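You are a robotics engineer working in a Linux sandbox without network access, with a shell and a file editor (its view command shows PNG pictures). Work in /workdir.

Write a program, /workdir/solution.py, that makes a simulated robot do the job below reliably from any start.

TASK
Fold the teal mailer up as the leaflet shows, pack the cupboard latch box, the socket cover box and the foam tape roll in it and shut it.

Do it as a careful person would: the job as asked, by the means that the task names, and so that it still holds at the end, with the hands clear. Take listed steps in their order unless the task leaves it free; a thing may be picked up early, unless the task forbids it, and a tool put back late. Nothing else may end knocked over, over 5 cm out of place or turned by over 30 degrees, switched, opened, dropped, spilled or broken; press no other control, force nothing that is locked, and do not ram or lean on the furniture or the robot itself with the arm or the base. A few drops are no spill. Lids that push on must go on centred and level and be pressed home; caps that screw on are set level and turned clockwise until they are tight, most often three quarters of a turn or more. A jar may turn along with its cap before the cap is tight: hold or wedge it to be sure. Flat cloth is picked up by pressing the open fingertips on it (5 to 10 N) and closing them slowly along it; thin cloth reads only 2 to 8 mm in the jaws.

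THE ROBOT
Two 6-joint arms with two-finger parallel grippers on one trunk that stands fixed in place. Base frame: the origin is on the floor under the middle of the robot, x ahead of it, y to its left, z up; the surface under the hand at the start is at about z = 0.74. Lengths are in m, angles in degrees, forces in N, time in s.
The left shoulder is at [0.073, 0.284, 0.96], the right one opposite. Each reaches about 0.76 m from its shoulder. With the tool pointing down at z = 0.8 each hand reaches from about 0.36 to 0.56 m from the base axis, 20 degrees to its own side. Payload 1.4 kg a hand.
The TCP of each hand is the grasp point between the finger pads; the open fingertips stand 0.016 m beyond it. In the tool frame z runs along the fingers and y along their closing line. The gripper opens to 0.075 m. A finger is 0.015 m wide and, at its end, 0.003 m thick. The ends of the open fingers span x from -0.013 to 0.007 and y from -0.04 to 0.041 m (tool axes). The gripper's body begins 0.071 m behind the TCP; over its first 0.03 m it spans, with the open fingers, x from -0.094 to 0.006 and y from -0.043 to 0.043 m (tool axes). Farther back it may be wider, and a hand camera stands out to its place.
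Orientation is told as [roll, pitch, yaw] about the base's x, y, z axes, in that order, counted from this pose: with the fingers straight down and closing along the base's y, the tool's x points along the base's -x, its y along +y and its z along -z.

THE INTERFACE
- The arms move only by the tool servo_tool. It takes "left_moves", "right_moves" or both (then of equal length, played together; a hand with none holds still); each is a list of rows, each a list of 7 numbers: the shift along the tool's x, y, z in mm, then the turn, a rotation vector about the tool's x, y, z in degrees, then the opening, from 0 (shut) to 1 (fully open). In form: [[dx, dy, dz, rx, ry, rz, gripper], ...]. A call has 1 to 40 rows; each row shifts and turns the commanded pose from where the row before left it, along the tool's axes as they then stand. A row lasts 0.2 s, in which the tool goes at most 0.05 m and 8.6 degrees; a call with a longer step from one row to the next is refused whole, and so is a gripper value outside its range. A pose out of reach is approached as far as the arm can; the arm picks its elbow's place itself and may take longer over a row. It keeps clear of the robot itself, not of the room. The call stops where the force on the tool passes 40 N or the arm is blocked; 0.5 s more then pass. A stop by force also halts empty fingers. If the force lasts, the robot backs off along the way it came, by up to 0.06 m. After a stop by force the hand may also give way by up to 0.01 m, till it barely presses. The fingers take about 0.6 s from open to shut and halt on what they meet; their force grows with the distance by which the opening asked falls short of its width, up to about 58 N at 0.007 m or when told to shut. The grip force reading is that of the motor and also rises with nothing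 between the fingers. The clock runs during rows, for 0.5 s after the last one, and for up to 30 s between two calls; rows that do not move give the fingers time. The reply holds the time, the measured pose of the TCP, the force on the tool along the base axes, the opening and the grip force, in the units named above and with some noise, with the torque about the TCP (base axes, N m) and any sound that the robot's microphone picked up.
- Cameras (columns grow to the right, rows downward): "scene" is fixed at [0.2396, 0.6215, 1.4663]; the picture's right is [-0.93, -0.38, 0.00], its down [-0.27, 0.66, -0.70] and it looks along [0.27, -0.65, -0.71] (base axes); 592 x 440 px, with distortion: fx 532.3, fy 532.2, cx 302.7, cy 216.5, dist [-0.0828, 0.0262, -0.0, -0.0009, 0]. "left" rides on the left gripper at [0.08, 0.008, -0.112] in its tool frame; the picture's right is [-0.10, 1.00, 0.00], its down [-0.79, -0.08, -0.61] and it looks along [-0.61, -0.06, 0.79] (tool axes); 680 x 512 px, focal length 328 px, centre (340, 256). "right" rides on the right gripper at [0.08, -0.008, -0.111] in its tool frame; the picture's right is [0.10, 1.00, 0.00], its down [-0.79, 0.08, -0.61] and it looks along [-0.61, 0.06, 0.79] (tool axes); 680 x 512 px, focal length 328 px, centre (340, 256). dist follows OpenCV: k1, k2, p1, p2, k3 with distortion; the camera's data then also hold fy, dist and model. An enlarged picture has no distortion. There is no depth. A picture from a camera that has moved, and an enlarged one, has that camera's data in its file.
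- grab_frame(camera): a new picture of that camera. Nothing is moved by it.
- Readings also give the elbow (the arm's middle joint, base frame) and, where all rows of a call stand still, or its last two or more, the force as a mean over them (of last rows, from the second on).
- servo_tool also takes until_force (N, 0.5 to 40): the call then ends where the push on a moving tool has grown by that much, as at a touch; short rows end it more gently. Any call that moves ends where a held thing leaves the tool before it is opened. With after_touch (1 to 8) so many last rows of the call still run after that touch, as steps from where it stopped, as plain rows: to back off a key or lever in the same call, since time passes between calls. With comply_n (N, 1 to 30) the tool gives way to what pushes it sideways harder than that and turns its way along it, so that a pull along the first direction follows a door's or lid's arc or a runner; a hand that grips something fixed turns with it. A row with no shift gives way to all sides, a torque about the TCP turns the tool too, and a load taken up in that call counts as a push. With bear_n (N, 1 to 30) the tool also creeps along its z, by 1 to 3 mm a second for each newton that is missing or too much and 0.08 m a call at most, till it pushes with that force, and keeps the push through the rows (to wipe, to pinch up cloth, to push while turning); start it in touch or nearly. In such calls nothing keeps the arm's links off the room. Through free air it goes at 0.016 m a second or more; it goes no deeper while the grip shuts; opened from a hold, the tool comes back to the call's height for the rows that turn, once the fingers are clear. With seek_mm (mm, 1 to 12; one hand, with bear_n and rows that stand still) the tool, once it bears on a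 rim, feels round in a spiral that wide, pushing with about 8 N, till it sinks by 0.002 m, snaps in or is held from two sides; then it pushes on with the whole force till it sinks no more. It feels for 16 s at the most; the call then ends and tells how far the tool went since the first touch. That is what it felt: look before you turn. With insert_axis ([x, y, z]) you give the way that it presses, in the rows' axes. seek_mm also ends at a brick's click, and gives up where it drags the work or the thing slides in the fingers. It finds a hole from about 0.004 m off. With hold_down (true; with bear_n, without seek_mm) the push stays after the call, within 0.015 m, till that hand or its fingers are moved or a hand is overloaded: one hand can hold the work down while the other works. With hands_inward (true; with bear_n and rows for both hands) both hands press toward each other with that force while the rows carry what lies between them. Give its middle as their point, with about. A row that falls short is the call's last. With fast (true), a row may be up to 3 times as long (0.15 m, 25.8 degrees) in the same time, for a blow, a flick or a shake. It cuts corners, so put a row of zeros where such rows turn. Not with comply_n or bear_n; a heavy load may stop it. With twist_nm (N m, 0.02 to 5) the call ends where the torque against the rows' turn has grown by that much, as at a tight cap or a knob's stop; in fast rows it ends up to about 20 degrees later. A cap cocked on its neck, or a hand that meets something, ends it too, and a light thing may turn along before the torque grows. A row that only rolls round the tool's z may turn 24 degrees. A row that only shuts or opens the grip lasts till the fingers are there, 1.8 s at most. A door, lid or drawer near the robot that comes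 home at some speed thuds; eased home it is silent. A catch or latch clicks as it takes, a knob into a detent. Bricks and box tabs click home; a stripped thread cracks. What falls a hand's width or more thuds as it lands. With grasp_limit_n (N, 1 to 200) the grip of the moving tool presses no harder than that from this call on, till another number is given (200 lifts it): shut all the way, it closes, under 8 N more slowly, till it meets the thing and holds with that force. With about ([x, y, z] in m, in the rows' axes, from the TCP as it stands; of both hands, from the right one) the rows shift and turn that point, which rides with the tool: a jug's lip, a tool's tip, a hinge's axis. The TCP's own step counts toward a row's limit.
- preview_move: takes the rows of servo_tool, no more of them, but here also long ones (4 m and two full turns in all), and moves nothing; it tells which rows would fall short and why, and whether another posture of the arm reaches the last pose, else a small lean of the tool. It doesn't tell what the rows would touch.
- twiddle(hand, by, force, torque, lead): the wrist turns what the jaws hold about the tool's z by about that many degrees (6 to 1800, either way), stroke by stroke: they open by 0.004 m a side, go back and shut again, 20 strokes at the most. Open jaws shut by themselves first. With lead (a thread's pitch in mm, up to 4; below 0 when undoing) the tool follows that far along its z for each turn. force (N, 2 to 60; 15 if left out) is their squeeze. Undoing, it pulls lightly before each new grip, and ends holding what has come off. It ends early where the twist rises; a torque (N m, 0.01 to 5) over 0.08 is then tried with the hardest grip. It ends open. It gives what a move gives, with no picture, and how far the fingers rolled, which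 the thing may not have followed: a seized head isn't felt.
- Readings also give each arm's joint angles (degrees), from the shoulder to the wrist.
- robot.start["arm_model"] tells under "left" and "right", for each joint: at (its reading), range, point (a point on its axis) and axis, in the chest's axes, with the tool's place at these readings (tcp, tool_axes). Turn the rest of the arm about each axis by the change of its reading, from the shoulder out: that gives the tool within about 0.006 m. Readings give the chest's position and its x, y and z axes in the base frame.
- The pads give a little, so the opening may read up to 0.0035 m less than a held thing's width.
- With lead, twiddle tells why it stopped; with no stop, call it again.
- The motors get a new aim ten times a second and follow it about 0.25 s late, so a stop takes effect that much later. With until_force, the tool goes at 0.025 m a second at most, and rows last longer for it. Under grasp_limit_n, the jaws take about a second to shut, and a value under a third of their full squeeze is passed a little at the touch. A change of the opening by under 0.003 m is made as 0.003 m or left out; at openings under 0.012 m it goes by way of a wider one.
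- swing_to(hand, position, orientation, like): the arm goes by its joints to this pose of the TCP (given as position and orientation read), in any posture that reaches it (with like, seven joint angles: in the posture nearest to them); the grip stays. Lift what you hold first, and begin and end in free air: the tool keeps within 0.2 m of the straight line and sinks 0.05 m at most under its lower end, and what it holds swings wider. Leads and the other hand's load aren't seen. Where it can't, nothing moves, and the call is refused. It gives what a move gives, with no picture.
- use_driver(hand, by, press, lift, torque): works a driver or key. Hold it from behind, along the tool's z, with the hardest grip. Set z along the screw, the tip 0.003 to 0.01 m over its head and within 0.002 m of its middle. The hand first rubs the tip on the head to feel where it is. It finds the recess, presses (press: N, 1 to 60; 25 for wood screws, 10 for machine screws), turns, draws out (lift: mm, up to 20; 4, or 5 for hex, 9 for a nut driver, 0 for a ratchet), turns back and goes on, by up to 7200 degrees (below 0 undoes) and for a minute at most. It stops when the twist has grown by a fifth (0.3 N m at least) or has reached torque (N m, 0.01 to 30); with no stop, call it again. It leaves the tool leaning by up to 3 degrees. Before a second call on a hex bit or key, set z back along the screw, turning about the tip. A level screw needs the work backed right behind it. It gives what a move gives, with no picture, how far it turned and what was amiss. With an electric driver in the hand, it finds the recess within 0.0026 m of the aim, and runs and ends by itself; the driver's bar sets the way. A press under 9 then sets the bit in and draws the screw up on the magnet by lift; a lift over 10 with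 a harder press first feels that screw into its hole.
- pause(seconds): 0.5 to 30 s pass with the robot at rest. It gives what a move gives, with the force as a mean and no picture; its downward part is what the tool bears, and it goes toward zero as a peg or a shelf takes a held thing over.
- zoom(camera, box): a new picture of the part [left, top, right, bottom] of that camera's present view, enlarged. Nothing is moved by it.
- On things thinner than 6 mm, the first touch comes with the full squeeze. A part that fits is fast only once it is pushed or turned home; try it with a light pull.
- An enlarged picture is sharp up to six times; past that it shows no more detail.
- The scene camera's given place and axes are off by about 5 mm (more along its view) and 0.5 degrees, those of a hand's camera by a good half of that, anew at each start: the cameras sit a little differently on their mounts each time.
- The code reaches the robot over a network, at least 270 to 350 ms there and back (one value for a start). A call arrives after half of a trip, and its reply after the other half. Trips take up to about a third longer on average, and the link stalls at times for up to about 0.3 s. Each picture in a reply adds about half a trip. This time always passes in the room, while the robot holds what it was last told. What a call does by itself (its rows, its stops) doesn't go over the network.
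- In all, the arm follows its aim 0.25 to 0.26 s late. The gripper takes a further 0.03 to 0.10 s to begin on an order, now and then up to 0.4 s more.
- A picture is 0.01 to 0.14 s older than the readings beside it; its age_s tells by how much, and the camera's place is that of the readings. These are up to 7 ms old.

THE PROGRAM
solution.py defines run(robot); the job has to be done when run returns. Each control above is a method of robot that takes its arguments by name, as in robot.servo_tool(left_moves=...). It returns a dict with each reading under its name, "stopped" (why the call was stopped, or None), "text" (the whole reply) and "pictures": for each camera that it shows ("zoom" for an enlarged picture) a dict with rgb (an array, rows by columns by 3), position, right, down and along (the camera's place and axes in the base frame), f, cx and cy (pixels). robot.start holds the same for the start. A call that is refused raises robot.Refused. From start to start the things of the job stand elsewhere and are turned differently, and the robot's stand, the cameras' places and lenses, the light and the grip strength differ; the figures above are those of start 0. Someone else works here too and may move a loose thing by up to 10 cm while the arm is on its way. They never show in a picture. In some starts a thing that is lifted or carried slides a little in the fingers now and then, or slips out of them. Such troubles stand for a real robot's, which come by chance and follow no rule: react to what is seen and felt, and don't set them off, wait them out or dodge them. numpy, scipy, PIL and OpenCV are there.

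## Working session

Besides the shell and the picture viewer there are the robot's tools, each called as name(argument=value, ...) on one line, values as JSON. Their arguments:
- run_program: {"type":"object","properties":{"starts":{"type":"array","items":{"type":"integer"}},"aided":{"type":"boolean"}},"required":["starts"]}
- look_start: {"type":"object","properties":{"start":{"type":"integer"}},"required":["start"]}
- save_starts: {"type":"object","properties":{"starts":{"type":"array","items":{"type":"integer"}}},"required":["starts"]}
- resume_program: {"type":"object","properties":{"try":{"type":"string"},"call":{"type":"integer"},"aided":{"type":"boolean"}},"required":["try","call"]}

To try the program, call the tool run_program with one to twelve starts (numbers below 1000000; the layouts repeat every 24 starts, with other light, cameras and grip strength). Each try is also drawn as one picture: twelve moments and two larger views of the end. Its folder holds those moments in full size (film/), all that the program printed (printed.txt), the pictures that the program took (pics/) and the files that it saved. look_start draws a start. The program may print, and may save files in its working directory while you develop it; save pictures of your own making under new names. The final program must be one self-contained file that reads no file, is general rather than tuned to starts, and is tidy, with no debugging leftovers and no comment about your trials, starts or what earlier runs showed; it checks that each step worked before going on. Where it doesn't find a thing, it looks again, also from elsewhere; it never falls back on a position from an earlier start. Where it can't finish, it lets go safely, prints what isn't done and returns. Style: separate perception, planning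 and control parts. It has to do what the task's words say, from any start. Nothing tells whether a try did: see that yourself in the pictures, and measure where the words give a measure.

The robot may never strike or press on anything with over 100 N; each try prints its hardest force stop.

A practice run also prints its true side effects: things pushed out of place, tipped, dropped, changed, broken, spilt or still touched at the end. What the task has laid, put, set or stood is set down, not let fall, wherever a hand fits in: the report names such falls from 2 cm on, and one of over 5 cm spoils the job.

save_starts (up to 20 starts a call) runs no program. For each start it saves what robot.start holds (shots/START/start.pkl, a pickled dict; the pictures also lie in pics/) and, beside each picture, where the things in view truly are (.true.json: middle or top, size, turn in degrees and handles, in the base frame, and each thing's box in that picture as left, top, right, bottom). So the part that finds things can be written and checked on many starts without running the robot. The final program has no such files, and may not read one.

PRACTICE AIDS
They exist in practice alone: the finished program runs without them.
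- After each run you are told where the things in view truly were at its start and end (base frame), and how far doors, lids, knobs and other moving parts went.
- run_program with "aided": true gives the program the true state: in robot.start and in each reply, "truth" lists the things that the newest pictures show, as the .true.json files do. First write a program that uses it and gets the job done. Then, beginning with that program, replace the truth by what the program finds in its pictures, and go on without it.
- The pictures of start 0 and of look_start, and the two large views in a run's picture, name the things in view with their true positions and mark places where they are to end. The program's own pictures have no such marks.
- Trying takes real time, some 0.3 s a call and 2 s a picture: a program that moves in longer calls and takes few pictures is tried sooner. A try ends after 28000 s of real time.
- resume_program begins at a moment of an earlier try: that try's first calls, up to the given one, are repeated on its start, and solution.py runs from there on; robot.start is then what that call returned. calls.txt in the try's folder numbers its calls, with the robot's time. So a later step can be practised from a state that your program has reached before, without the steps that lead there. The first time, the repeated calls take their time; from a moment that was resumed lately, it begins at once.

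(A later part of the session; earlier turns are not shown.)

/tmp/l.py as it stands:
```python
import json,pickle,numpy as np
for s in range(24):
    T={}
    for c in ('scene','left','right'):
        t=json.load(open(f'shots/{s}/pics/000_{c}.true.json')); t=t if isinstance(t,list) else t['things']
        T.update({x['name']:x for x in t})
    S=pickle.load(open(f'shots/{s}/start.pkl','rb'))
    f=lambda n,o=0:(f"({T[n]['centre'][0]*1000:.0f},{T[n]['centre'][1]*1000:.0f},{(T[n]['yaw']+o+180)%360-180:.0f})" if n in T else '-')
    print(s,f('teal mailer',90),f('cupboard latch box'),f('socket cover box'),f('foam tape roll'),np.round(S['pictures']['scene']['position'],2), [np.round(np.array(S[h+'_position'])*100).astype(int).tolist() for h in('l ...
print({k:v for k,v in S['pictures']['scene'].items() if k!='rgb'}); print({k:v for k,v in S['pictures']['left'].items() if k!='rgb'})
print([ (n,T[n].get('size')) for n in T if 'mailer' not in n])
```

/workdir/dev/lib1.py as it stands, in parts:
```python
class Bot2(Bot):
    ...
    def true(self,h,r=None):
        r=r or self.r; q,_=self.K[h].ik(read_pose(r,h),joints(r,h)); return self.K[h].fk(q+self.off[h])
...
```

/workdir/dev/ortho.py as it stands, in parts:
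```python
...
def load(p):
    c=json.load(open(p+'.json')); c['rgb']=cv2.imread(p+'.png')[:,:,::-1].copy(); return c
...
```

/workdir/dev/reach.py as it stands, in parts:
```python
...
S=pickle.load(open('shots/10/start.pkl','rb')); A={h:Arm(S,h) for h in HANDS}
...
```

```bash
cd /workdir; python3 /tmp/l.py; python3 - <<'E'
import pickle
s=pickle.load(open('shots/10/start.pkl','rb'))
print(s.keys())
for k,v in s['pictures'].items(): print(k,{a:(b if a!='rgb' else b.shape) for a,b in v.items()})
print(s['arm_model'])
E
cat shots/10/pics/*scene.true.json | head -c 3000
```

```text
0 (330,-142,6) (353,232,-51) (511,-332,-111) (357,-535,-3) [0.24 0.62 1.47] [[27, -2, 95], [26, -30, 100]]
1 (464,78,-151) (461,419,-154) (499,-407,-177) (606,-219,-149) [ 0.46 -0.7   1.51] [[31, 14, 98], [30, -16, 99]]
2 (504,9,118) (529,346,89) (462,-471,52) (412,-282,-80) [0.41 0.73 1.48] [[31, 12, 95], [37, -21, 95]]
3 (455,-51,-161) (381,282,-12) (377,-461,-81) (276,-324,126) [0.5  0.61 1.57] [[27, 4, 95], [33, -29, 95]]
4 (487,87,-61) (403,360,-57) (292,-254,103) (516,-430,-46) [0.1  0.94 1.7 ] [[30, 14, 102], [31, -13, 100]]
5 (453,38,-36) (578,307,-161) (436,-301,58) (566,-317,-8) [ 0.23 -0.71  1.34] [[32, 11, 95], [25, -10, 102]]
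6 (367,-43,-7) (329,315,162) (368,-390,-82) (534,-428,135) [ 0.11 -0.61  1.65] [[29, 41, 95], [21, -51, 97]]
7 (429,-135,-61) (437,241,-150) (269,-389,-3) (451,-472,-57) [0.13 0.9  2.23] [[27, -1, 95], [29, -26, 95]]
8 (338,-77,-23) (374,323,-86) (646,-380,-23) (426,-379,160) [0.16 0.98 1.69] [[27, 3, 95], [31, -25, 103]]
9 (438,-71,1) (394,411,21) (618,-295,-68) (293,-255,-163) [0.1  0.8  1.36] [[26, 8, 97], [36, -17, 95]]
10 (379,-50,4) (507,376,-176) (301,-363,26) (462,-394,134) [0.08 0.67 1.41] [[27, 3, 95], [35, -27, 95]]
11 (332,-97,-4) (489,179,-131) (398,-442,116) (598,-276,161) [-0.07 -1.15  1.55] [[27, 0, 95], [30, -26, 95]]
12 (430,-122,9) (514,366,-165) (459,-463,156) (600,-406,82) [ 0.42 -0.75  1.54] [[27, 2, 98], [31, -24, 95]]
13 (295,-92,22) (534,312,-70) (541,-240,52) (257,-365,143) [0.28 0.8  1.38] [[27, 5, 95], [31, -24, 95]]
14 (277,-155,-16) (423,257,126) (523,-365,-102) (561,-473,-120) [0.15 1.11 2.03] [[27, -1, 95], [33, -38, 95]]
15 (385,77,0) (397,430,-92) (492,-209,85) (298,-207,57) [0.3  0.76 1.53] [[30, 15, 98], [31, -11, 95]]
16 (389,67,-15) (292,468,-136) (429,-329,-26) (421,-164,29) [ 0.38 -0.94  1.69] [[35, 18, 95], [26, -8, 100]]
17 (455,-11,-145) (441,298,-16) (230,-325,-100) (525,-406,116) [ 0.49 -0.84  1.35] [[32, 9, 95], [36, -23, 95]]
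18 (444,-109,53) (356,271,126) (597,-399,-68) (366,-325,133) [ 0.5  -0.83  1.49] [[27, 4, 99], [30, -26, 95]]
19 (366,-61,1) (443,407,26) (634,-245,-51) (496,-354,-69) [ 0.36 -0.66  1.62] [[27, 7, 101], [24, -49, 102]]
20 (362,-197,21) (358,239,-91) (318,-466,-160) (447,-497,-101) [-0.04 -1.12  1.59] [[27, -4, 95], [27, -28, 95]]
21 (361,-27,-2) (329,377,-160) (497,-340,-46) (240,-242,-127) [ 0.02 -0.99  1.59] [[32, 9, 95], [30, -15, 99]]
22 (428,-55,43) (392,286,95) (444,-342,-27) (332,-235,61) [0.18 0.57 1.52] [[27, 5, 95], [30, -16, 100]]
23 (397,-20,2) (389,371,-125) (255,-246,110) (523,-362,160) [-0.22  0.83  2.19] [[26, 9, 101], [33, -22, 95]]
{'position': array([-0.223 ,  0.8278,  2.1875]), 'right': array([-0.7911, -0.6117,  0.    ]), 'down': array([-0.4787,  0.619 , -0.6226]), 'along': array([ 0.3809, -0.4925, -0.7825]), 'f': 554.2, 'cx': 302.7, 'cy': 216.5, 'fy': 554.1, 'dist': array([-0.0828,  0.0262, -0.    , -0.0009,  0.    ]), 'model': 'radial', 'age_s': 0.073}
{'position': array([0.1767, 0.0977, 1.1195]), 'right': array([ 0.1011,  0.9948, -0.0114]), 'down': array([ 0.7903, -0.0734,  0.6083]), 'along': array([ 0.6044, -0.0704, -0.7936]), 'f': 327.7, 'cx': 340.0, 'cy': 256.0, 'age_s': 0.023}
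[('cupboard latch box', [0.105, 0.048, 0.018]), ('socket cover box', [0.085, 0.052, 0.017]), ('foam tape roll', [0.052, 0.052, 0.016])]
dict_keys(['stopped', 'text', 'time', 'left_position', 'left_orientation', 'left_wrist_force', 'left_torque', 'left_width', 'left_grip_force', 'left_joint angles', 'left_elbow', 'right_position', 'right_orientation', 'right_wrist_force', 'right_torque', 'right_width', 'right_grip_force', 'right_joint angles', 'right_elbow', 'chest position', 'chest axes', 'pictures', 'arm_model'])
scene {'position': array([0.0821, 0.6672, 1.4079]), 'right': array([-0.8377, -0.5461,  0.    ]), 'down': array([-0.3466,  0.5317, -0.7728]), 'along': array([ 0.422 , -0.6474, -0.6347]), 'f': 542.3, 'cx': 302.7, 'cy': 216.5, 'fy': 542.2, 'dist': array([-0.0828,  0.0262, -0.    , -0.0009,  0.    ]), 'model': 'radial', 'age_s': 0.034, 'rgb': (440, 592, 3)}
right {'position': array([ 0.265 , -0.2777,  1.0627]), 'right': array([-0.0947,  0.9955,  0.0037]), 'down': array([0.7859, 0.0725, 0.6141]), 'along': array([ 0.6111,  0.0611, -0.7892]), 'f': 327.7, 'cx': 340.0, 'cy': 256.0, 'age_s': 0.043, 'rgb': (512, 680, 3)}
left {'position': array([0.1917, 0.039 , 1.0636]), 'right': array([ 1.020e-01,  9.948e-01, -3.000e-04]), 'down': array([ 0.7814, -0.0799,  0.619 ]), 'along': array([ 0.6158, -0.0634, -0.7854]), 'f': 327.7, 'cx': 340.0, 'cy': 256.0, 'age_s': 0.026, 'rgb': (512, 680, 3)}
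{'left': {'at': [46.52, 21.75, 0.0, 84.86, 73.01, 90.35, 46.34], 'range': [[-148.0, 173.0], [-88.0, 118.0], [0.0, 0.0], [2.0, 175.0], [-88.0, 88.0], [2.0, 178.0], [-118.0, 118.0]], 'point': [[0.06, 0.3, -0.0409], [0.0737, 0.2855, 0.0], [0.0737, 0.2855, 0.0], [0.1411, 0.2145, 0.2452], [0.3144, 0.0317, 0.2326], [0.342, 0.0027, 0.1589], [0.3151, 0.0313, 0.1233]], 'axis': [[0.0, 0.0, -1.0], [0.7256, 0.6882, 0.0], [0.0, 0.0, 0.0], [0.7256, 0.6882, 0.0], [0.7256, 0.6882, 0.0], [0.6881, -0.7255, 0.0065], [-0.009, 0.0005, 1.0]], 'slides': [False, False, False, False, False, False, False], 'tcp': [0.2723, 0.0314, -0.008], 'tool_axes': [[-1.0, 0.0031, -0.009], [0.0031, 1.0, -0.0005], [0.009, -0.0005, -1.0]]}, 'right': {'at': [5.13, 13.08, 0.0, 96.41, 70.34, 89.74, 5.2], 'range': [[-148.0, 173.0], [-88.0, 118.0], [0.0, 0.0], [2.0, 175.0], [-88.0, 88.0], [2.0, 178.0], [-118.0, 118.0]], 'point': [[0.06, -0.3, -0.0409], [0.0799, -0.2982, 0.0], [0.0799, -0.2982, 0.0], [0.1394, -0.2928, 0.2572], [0.3894, -0.2704, 0.232], [0.429, -0.2669, 0.1581], [0.3897, -0.2703, 0.1227]], 'axis': [[0.0, 0.0, 1.0], [-0.0894, 0.996, 0.0], [0.0, 0.0, 0.0], [-0.0894, 0.996, 0.0], [-0.0894, 0.996, 0.0], [-0.996, -0.0894, -0.0029], [0.0024, 0.0047, -1.0]], 'slides': [False, False, False, False, False, False, False], 'tcp': [0.346, -0.2696, -0.0084], 'tool_axes': [[-1.0, 0.0014, -0.0024], [0.0013, 1.0, 0.0047], [0.0024, 0.0047, -1.0]]}}
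{"time_s": 0.0, "things": [{"name": "teal mailer", "centre": [0.379, -0.05, 0.741], "size": [0.186, 0.108, 0.003], "yaw": -86.0, "tilt": 0, "foot_top_z": [0.74, 0.743], "box": [332, 197, 425, 274]}, {"name": "cupboard latch box", "centre": [0.507, 0.376, 0.749], "size": [0.105, 0.048, 0.018], "yaw": -176.0, "tilt": 0, "foot_top_z": [0.74, 0.758], "box": [130, 327, 209, 387]}, {"name": "teal mailer inside", "top": [0.382, -0.049, 0.743], "size": [0.142, 0.081], "yaw": -86.0}, {"name": "socket cover box", "centre": [0.301, -0.363, 0.748], "size": [0.085, 0.052, 0.017], "yaw": 26.0, "tilt": 0, "foot_top_z": [0.74, 0.757], "box": [455, 153, 496, 175]}, {"name": "foam tape roll", "centre": [0.462, -0.394, 0.748], "size": [0.052, 0.052, 0.016], "yaw": 134.0, "tilt": 0, "foot_top_z": [0.74, 0.756]}, {"name": "teal mailer left front ear", "centre": [0.281, 0.057, 0.741], "handles": [[0.284, 0.076, 0.741]], "moves": "turns", "axis": [1.0, 0.07, 0.0], "pivot": [0.281, 0.033, 0.741], "now": -0.0, "shut_open": [90.0, 0.0], "box": [380, 273, 428, 303]}, {"name": "teal mailer right inner wall", "centre": [0.394, -0.258, 0.741], "handles": [[0.396, -0.286, 0.741]], "moves": "turns", "axis": [-1.0, -0.07, 0.0], "pivot": [0.391, -0.222, 0.741], "now": 0.0, "shut_open": [90.0, 0.0], "box": [390, 170, 445, 191]}, {"name": "teal mailer right wall top", "centre": [0.391, -0.219, 0.741], "moves": "turns", "axis": [-1.0, -0.07, 0.0], "pivot": [0.391, -0.216, 0.741], "now": 0.0, "shut_open": [90.0, 0.0], "box": [389, 177, 436, 193]}, {"name": "teal mailer front wall", "centre": [0.289, -0.056, 0.741], "moves": "turns", "axis": [-0.07, 1.0, 0.0], "pivot": [0.325, -0.054, 0.741], "now": -0.0, "shut_open": [90.0, 0.0], "box": [390, 214, 461, 288]}, {"name": "teal mailer right outer wall", "centre":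 [0.388, -0.179, 0.741], "moves": "turns", "axis": [-1.0, -0.07, 0.0], "pivot": [0.385, -0.143, 0.741], "now": -0.0, "shut_open": [90.0, 0.0], "box": [374, 178, 437, 213]}, {"name": "teal mailer left outer wall", "centre": [0.369, 0.08, 0.741], "moves": "turns", "axis": [1.0, 0.07, 0.0], "pivot": [0.372, 0.043, 0.741], "now": -0.0, "shut_open": [90.0, 0.0], "box": [312, 252, 389, 303]}, {"name": "teal mailer right front ear", "centre": [0.298, -0.17, 0.741], "handles": [[0.303, -0.187, 0.741]], "moves": "turns", "axis": [-1.0, -0.07, 0.0], "pivot": [0.294, -0.146, 0.741], "now": -0.0, "shut_open": [90.0, 0.0], "box": [426, 201, 462, 225]}, {"name": "teal mailer left wall top", "centre": [0.366, 0.12, 0.741], "moves": "turns", "axis": [1.0, 0.07, 0.0], "pivot": [0.366, 0.116, 0.741], "now": 0.0, "shut_open": [90.0, 0.0], "box": [313, 279, 370, 304]}, {"name": "teal mailer left inner wall", "centre": [0.363, 0.159, 0.741], "handles": [[0.361, 0.187, 0.741]], "moves": "turns", "axis": [1.0, 0.07, 0.0], "pivot": [0.366, 0.123, 0.741], "now": 0.0, "shut_open": [90.0, 0.0], "box": [293, 281, 368, 334]}, {"name": "teal mailer right back ear", "centre": [0.476, -0.157, 0.741], "handles":
```

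```bash
cd /workdir; for r in 021 022 025 030 039 040 041 042 045 047 048 049 050 051 052; do echo $r $(ls runs/${r}_start10/pics | grep png | sed 's/.png//' | tr '\n' ' '); done; ls runs/052_start10 runs/052_start10/pics | head -30
```

```text
021 055_zoom 064_zoom 066_zoom
022 056_zoom 062_zoom 065_right 067_right 074_right 077_right 084_right 086_right
025 061_zoom 063_zoom
030 107_scene 109_scene 111_scene 113_scene 115_scene 118_scene 120_scene 122_scene 124_scene 126_scene 128_scene 130_scene 133_scene 135_scene 137_scene 139_scene 141_scene 143_scene
039 172_right 175_right 178_right 182_right 184_right 186_right 188_right 192_right 194_right 196_right
040 121_zoom 124_zoom 128_left 132_zoom 134_zoom 138_right 141_right
041 146_right 154_right 162_right 174_right 176_right 181_right 183_right 189_right 193_right 195_right 199_right 201_right 203_right 205_right 209_right 211_right 213_right
042 176_right 178_right 183_right 185_right 189_right
045 176_right 178_right 183_right 185_right 189_right 193_right 195_right 202_right 205_right 207_right 210_right 212_right 214_right 217_right 219_right 222_right 225_right 227_right
047 227_right 228_zoom 230_right 232_right 234_right 235_zoom 238_right 240_right
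048 255_left 257_left 262_left 264_left 270_left 273_left 276_left 278_left 281_left 283_left 286_left 288_left
049 298_left 301_zoom 306_right 311_left 313_zoom 317_left 319_left 321_left 325_left 330_left 336_right 338_right 340_right 344_right 349_right 351_right 353_right 355_right 358_right 362_right 364_right 368_zoom
050 308_right 320_left 322_zoom 327_left 329_left 331_left 334_left 340_left 346_right 348_right 350_right 353_right 354_zoom
051 308_right 324_left 326_zoom 330_left 332_left 334_left 338_left 344_left 351_right 353_right 355_right 359_right 363_zoom 368_left 379_right 381_right 385_right 390_right 393_right 401_right 404_right 406_right 410_zoom
052 375_right 377_right 379_right 381_right 383_right 385_right 387_right 397_right 399_right 402_right 406_zoom
runs/052_start10:
calls.txt
ck_tucked.pkl
film
film.png
pics
printed.txt
solution.py

runs/052_start10/pics:
375_right.json
375_right.png
377_right.json
377_right.png
379_right.json
379_right.png
381_right.json
381_right.png
383_right.json
383_right.png
385_right.json
385_right.png
387_right.json
387_right.png
397_right.json
397_right.png
399_right.json
399_right.png
402_right.json
402_right.png
```

```bash
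cd /workdir; python3 - <<'E'
from PIL import Image
fs=['040_start10/pics/138_right','041_start10/pics/162_right','048_start10/pics/264_left','048_start10/pics/288_left','049_start10/pics/311_left','052_start10/pics/379_right']
out=Image.new('RGB',(680*3,512*2))
for k,f in enumerate(fs): out.paste(Image.open('runs/'+f+'.png').convert('RGB'),(680*(k%3),512*(k//3)))
out.save('dev/a.png')
E
```

```text
(no output)
```

View /workdir/dev/a.png

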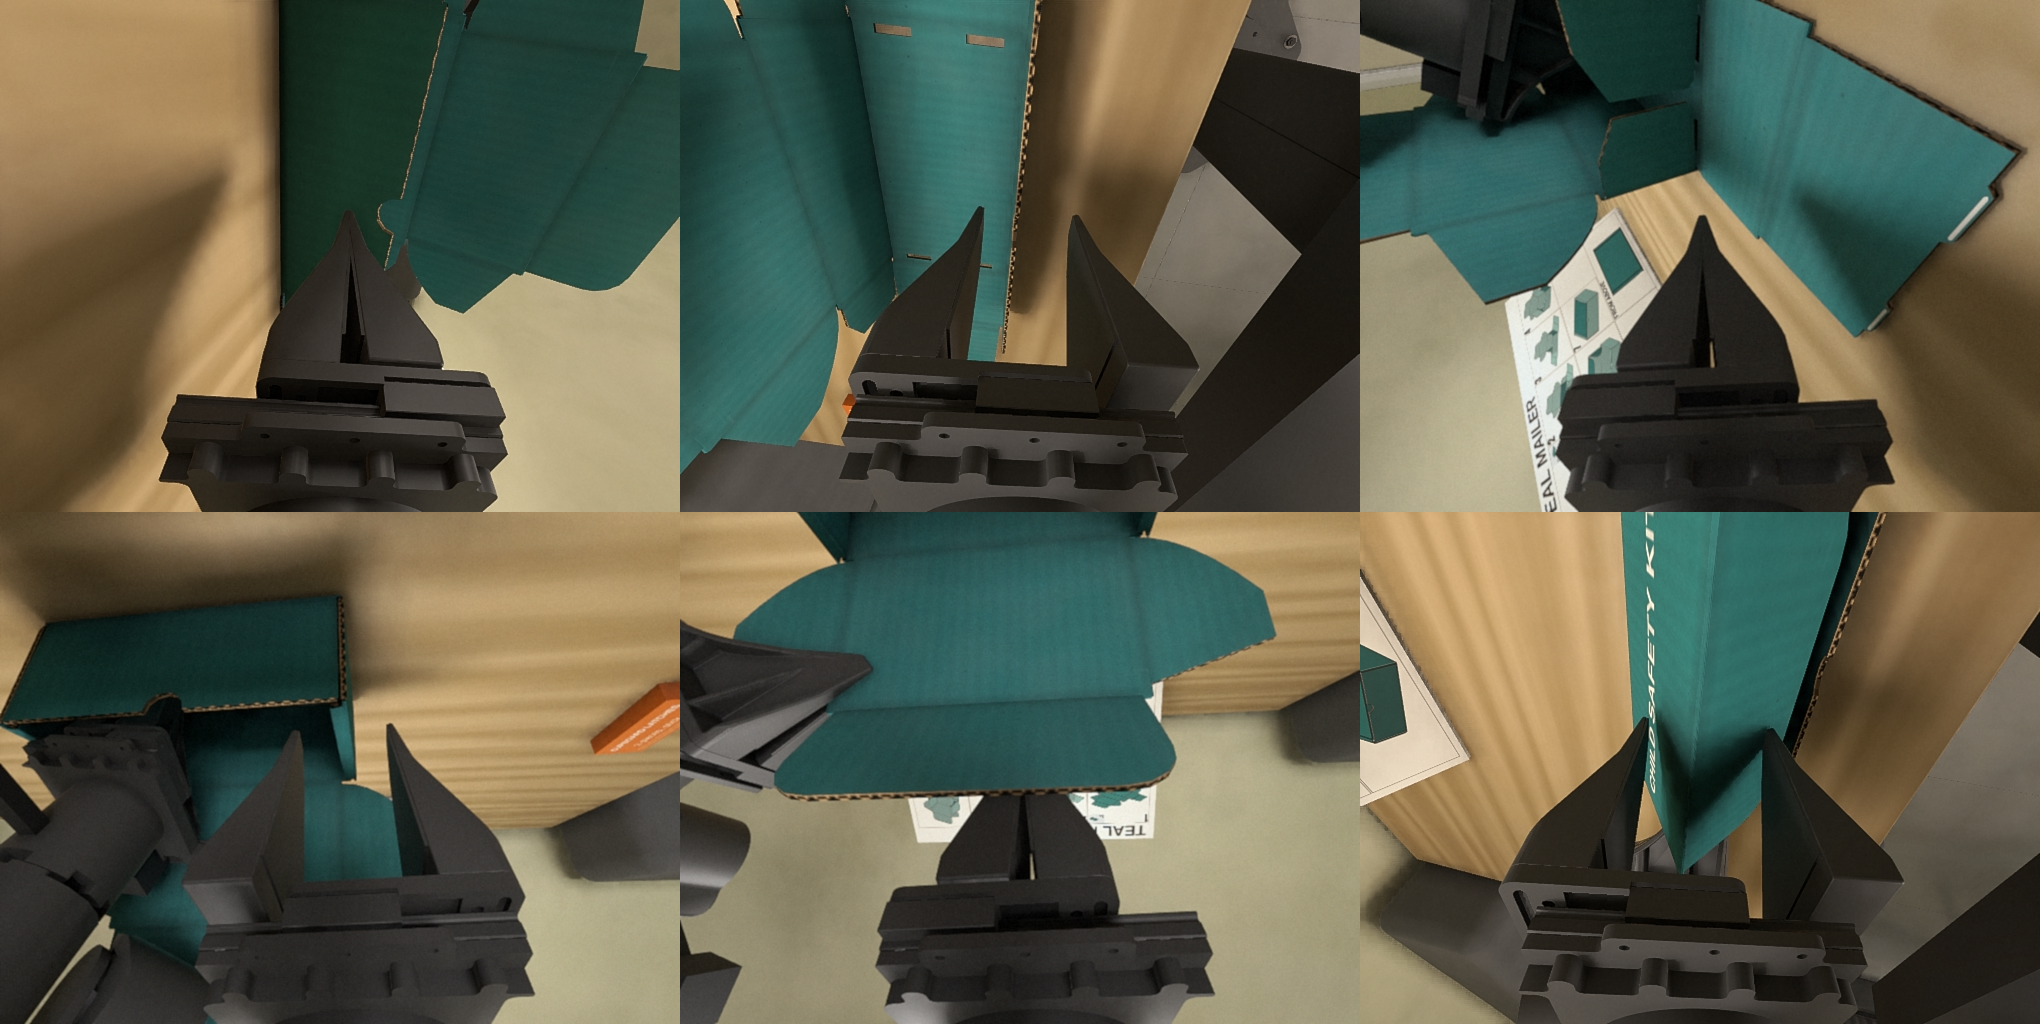

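```bash
cd /workdir; cat runs/051_start10/pics/363_zoom.json; python3 -c "
from PIL import Image; print(Image.open('runs/051_start10/pics/363_zoom.png').size)
import json,pickle,numpy as np
for s in range(24):
    T=json.load(open(f'shots/{s}/pics/000_scene.true.json'))['things']; S=pickle.load(open(f'shots/{s}/start.pkl','rb'))
    print(s,[t['foot_top_z'] for t in T if t['name']=='teal mailer'],S['chest position'],np.round(S['chest axes'][0],3), S['arm_model']['left']['point'][0],set(t['name'] for t in T if not any(k in t['name'] for k in ('mailer','latch','socket','tape'))),end=' | ')
"; cat runs/052_start10/calls.txt | tail -5; cat dev/cal.py | cut -c1-900; nproc; free -g
```

```text
{"position": [0.0821, 0.6672, 1.4079], "right": [-0.8377, -0.5461, 0.0], "down": [-0.3466, 0.5317, -0.7728], "along": [0.422, -0.6474, -0.6347], "f": 1054.7, "cx": 205.5, "cy": 223.9, "age_s": 0.035}(592, 444)
0 [[0.74, 0.743]] [-0.0001, 0.0001, 0.9601] [1. 0. 0.] [0.06, 0.3, -0.0409] set() | 1 [[0.74, 0.743]] [0.0001, -0.0, 0.9599] [1. 0. 0.] [0.06, 0.3, -0.0409] set() | 2 [[0.74, 0.743]] [0.0001, 0.0002, 0.9598] [1. 0. 0.] [0.06, 0.3, -0.0409] set() | 3 [[0.74, 0.743]] [0.0001, 0.0001, 0.9601] [1. 0. 0.] [0.06, 0.3, -0.0409] set() | 4 [[0.74, 0.743]] [-0.0, 0.0001, 0.9601] [1. 0. 0.] [0.06, 0.3, -0.0409] set() | 5 [[0.74, 0.743]] [-0.0, -0.0, 0.96] [1. 0. 0.] [0.06, 0.3, -0.0409] set() | 6 [[0.74, 0.743]] [0.0, -0.0002, 0.96] [1. 0. 0.] [0.06, 0.3, -0.0409] set() | 7 [[0.74, 0.743]] [-0.0001, -0.0001, 0.96] [1. 0. 0.] [0.06, 0.3, -0.0409] set() | 8 [[0.74, 0.743]] [0.0, 0.0001, 0.9601] [1. 0. 0.] [0.06, 0.3, -0.0409] set() | 9 [[0.74, 0.743]] [0.0002, 0.0001, 0.9602] [1. 0. 0.] [0.06, 0.3, -0.0409] set() | 10 [[0.74, 0.743]] [0.0001, 0.0001, 0.9598] [1. 0. 0.] [0.06, 0.3, -0.0409] set()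 | 11 [[0.74, 0.743]] [-0.0001, -0.0001, 0.96] [1. 0. 0.] [0.06, 0.3, -0.0409] set() | 12 [[0.74, 0.743]] [-0.0002, -0.0001, 0.9601] [1. 0. 0.] [0.06, 0.3, -0.0409] set() | 13 [[0.74, 0.743]] [0.0001, -0.0, 0.96] [1. 0. 0.] [0.06, 0.3, -0.0409] set() | 14 [[0.74, 0.743]] [-0.0, 0.0, 0.96] [1. 0. 0.] [0.06, 0.3, -0.0409] set() | 15 [[0.74, 0.743]] [0.0002, -0.0002, 0.9601] [1. 0. 0.] [0.06, 0.3, -0.0409] set() | 16 [[0.74, 0.743]] [0.0003, -0.0001, 0.9599] [1. 0. 0.] [0.06, 0.3, -0.0409] set() | 17 [[0.74, 0.743]] [-0.0001, -0.0, 0.9601] [1. 0. 0.] [0.06, 0.3, -0.0409] set() | 18 [[0.74, 0.743]] [0.0002, 0.0, 0.96] [1. 0. 0.] [0.06, 0.3, -0.0409] set() | 19 [[0.74, 0.743]] [-0.0001, -0.0001, 0.9601] [1. 0. 0.] [0.06, 0.3, -0.0409] set() | 20 [[0.74, 0.743]] [0.0002, 0.0, 0.96] [1. 0. 0.] [0.06, 0.3, -0.0409] set() | 21 [[0.74, 0.743]] [-0.0002, -0.0001, 0.9599] [1. 0. 0.] [0.06, 0.3, -0.0409] set() | 22 [[0.74, 0.743]] [-0.0, 0.0001, 0.9601] [1. 0. 0.] [0.06, 0.3, -0.0409] set() | 23 [[0.74, 0.743]] [-0.0, 0.0002, 0.96] [1. 0. 0.] [0.06, 0.3, -0.0409] set() | 340 775.9 s grab_frame
341 779.9 s servo_tool
342 784.9 s servo_tool
343 805.7 s pause
344 806.1 s zoom
CAL={10: {'key': [0.2724, 0.0312, 0.9521], 'off': {'left': [0.364, 0.288, 0.279, -0.076, 2.049, 1.532], 'right': [0.732, -0.268, 0.41, -0.829, 1.418, -2.927]}, 'mount': {'left': [-0.00167, 0.00034, -0.00464, 0.0016, 0.00066, 0.00072], 'right': [-0.00256, 0.00255, -0.00253, 0.00236, -0.00412, -0.00319]}, 'M': [[0.997043, -0.076844, 0.0, 0.37727], [0.076844, 0.997043, 0.0, -0.050172], [0.0, 0.0, 1.0, 0.74], [0.0, 0.0, 0.0, 1.0]]}, 21: {'key': [0.3233, 0.0909, 0.9519], 'off': {'left': [-2.391, 1.014, -0.152, 2.925, 1.556, 1.65], 'right': [3.094, -0.451, 0.592, -3.902, 0.787, -5.273]}, 'mount': {'left': [-0.00206, 0.00191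, 0.00134, -0.00179, 0.00282, 0.00217], 'right': [0.00194, -0.0006, 7e-05, 0.0047, 0.00367, 0.00129]}, 'M': [[0.999915, -0.013072, 0.0, 0.360273], [0.013072, 0.999915, 0.0, -0.014002], [0.0, 0.0, 1.0, 0.74], [0.0, 0.0, 0.0, 1.0]]}, 23: {'key': [0.2564, 0.0889, 1.0069], 'off'
MODEL={'left': {'at': [40.93, 10.62, 0.0, 86.92, 82.28, 89.28, 40.73], 'range': [[-148.0, 173.0], [-88.0, 118.0], [0.0, 0.0], [2.0, 175.0], [-88.0, 88.0], [2.0, 178.0], [-118.0, 118.0]], 'point': [[0.06, 0.3, -0.0409], [0.0751, 0.2869, 0.0], [0.0751, 0.2869, 0.0], [0.1119, 0.255, 0.2595], [0.3013, 0.0907, 0.2868], [0.3313, 0.0647, 0.2129], [0.3013, 0.0902, 0.1775]], 'axis': [[0.0, 0.0, -1.0], [0.6551, 0.7556, 0.0], [0.0, 0.0, 0.0], [0.6551, 0.7556, 0.0], [0.6551, 0.7556, 0.0], [0.7556, -0.6551, 0.003], [0.0059, 0.0114, 0.9999]], 'slides': [False, False, False, False, False, False, False], 'tcp': [0.2565, 0.0889, 0.0468], 'tool_axes': [[-1.0, 0.0035, 0.0059], [0.0034, 0.9999, -0.0114], [-0.0059, -0.0114, -0.9999]]}, 'right': {'at': [14.74, 11.72, 0.0, 97.88, 70.26, 89.64, 14.8], 'range': [[-148.0, 173.0], [-88.0, 118.0], [0.0, 0.0], [2.0, 175.0], [-88.0, 88.0], [2.0, 178.0], [-118.0, 118.
2
               total        used        free      shared  buff/cache   available
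Mem:               3           0           3           0           0           3
Swap:              0           0           0
```

```bash
cd /workdir; python3 - <<'E'
from PIL import Image
fs=['shots/12/pics/000_scene','shots/16/pics/000_scene','shots/13/pics/000_scene','runs/051_start10/pics/363_zoom']
out=Image.new('RGB',(800*2,595*2))
for k,f in enumerate(fs): out.paste(Image.open(f+'.png').convert('RGB').resize((800,595),Image.LANCZOS).point(lambda v:int(255*(v/255)**0.7)),(800*(k%2),595*(k//2)))
out.save('dev/a.png')
E
```

```text
(no output)
```

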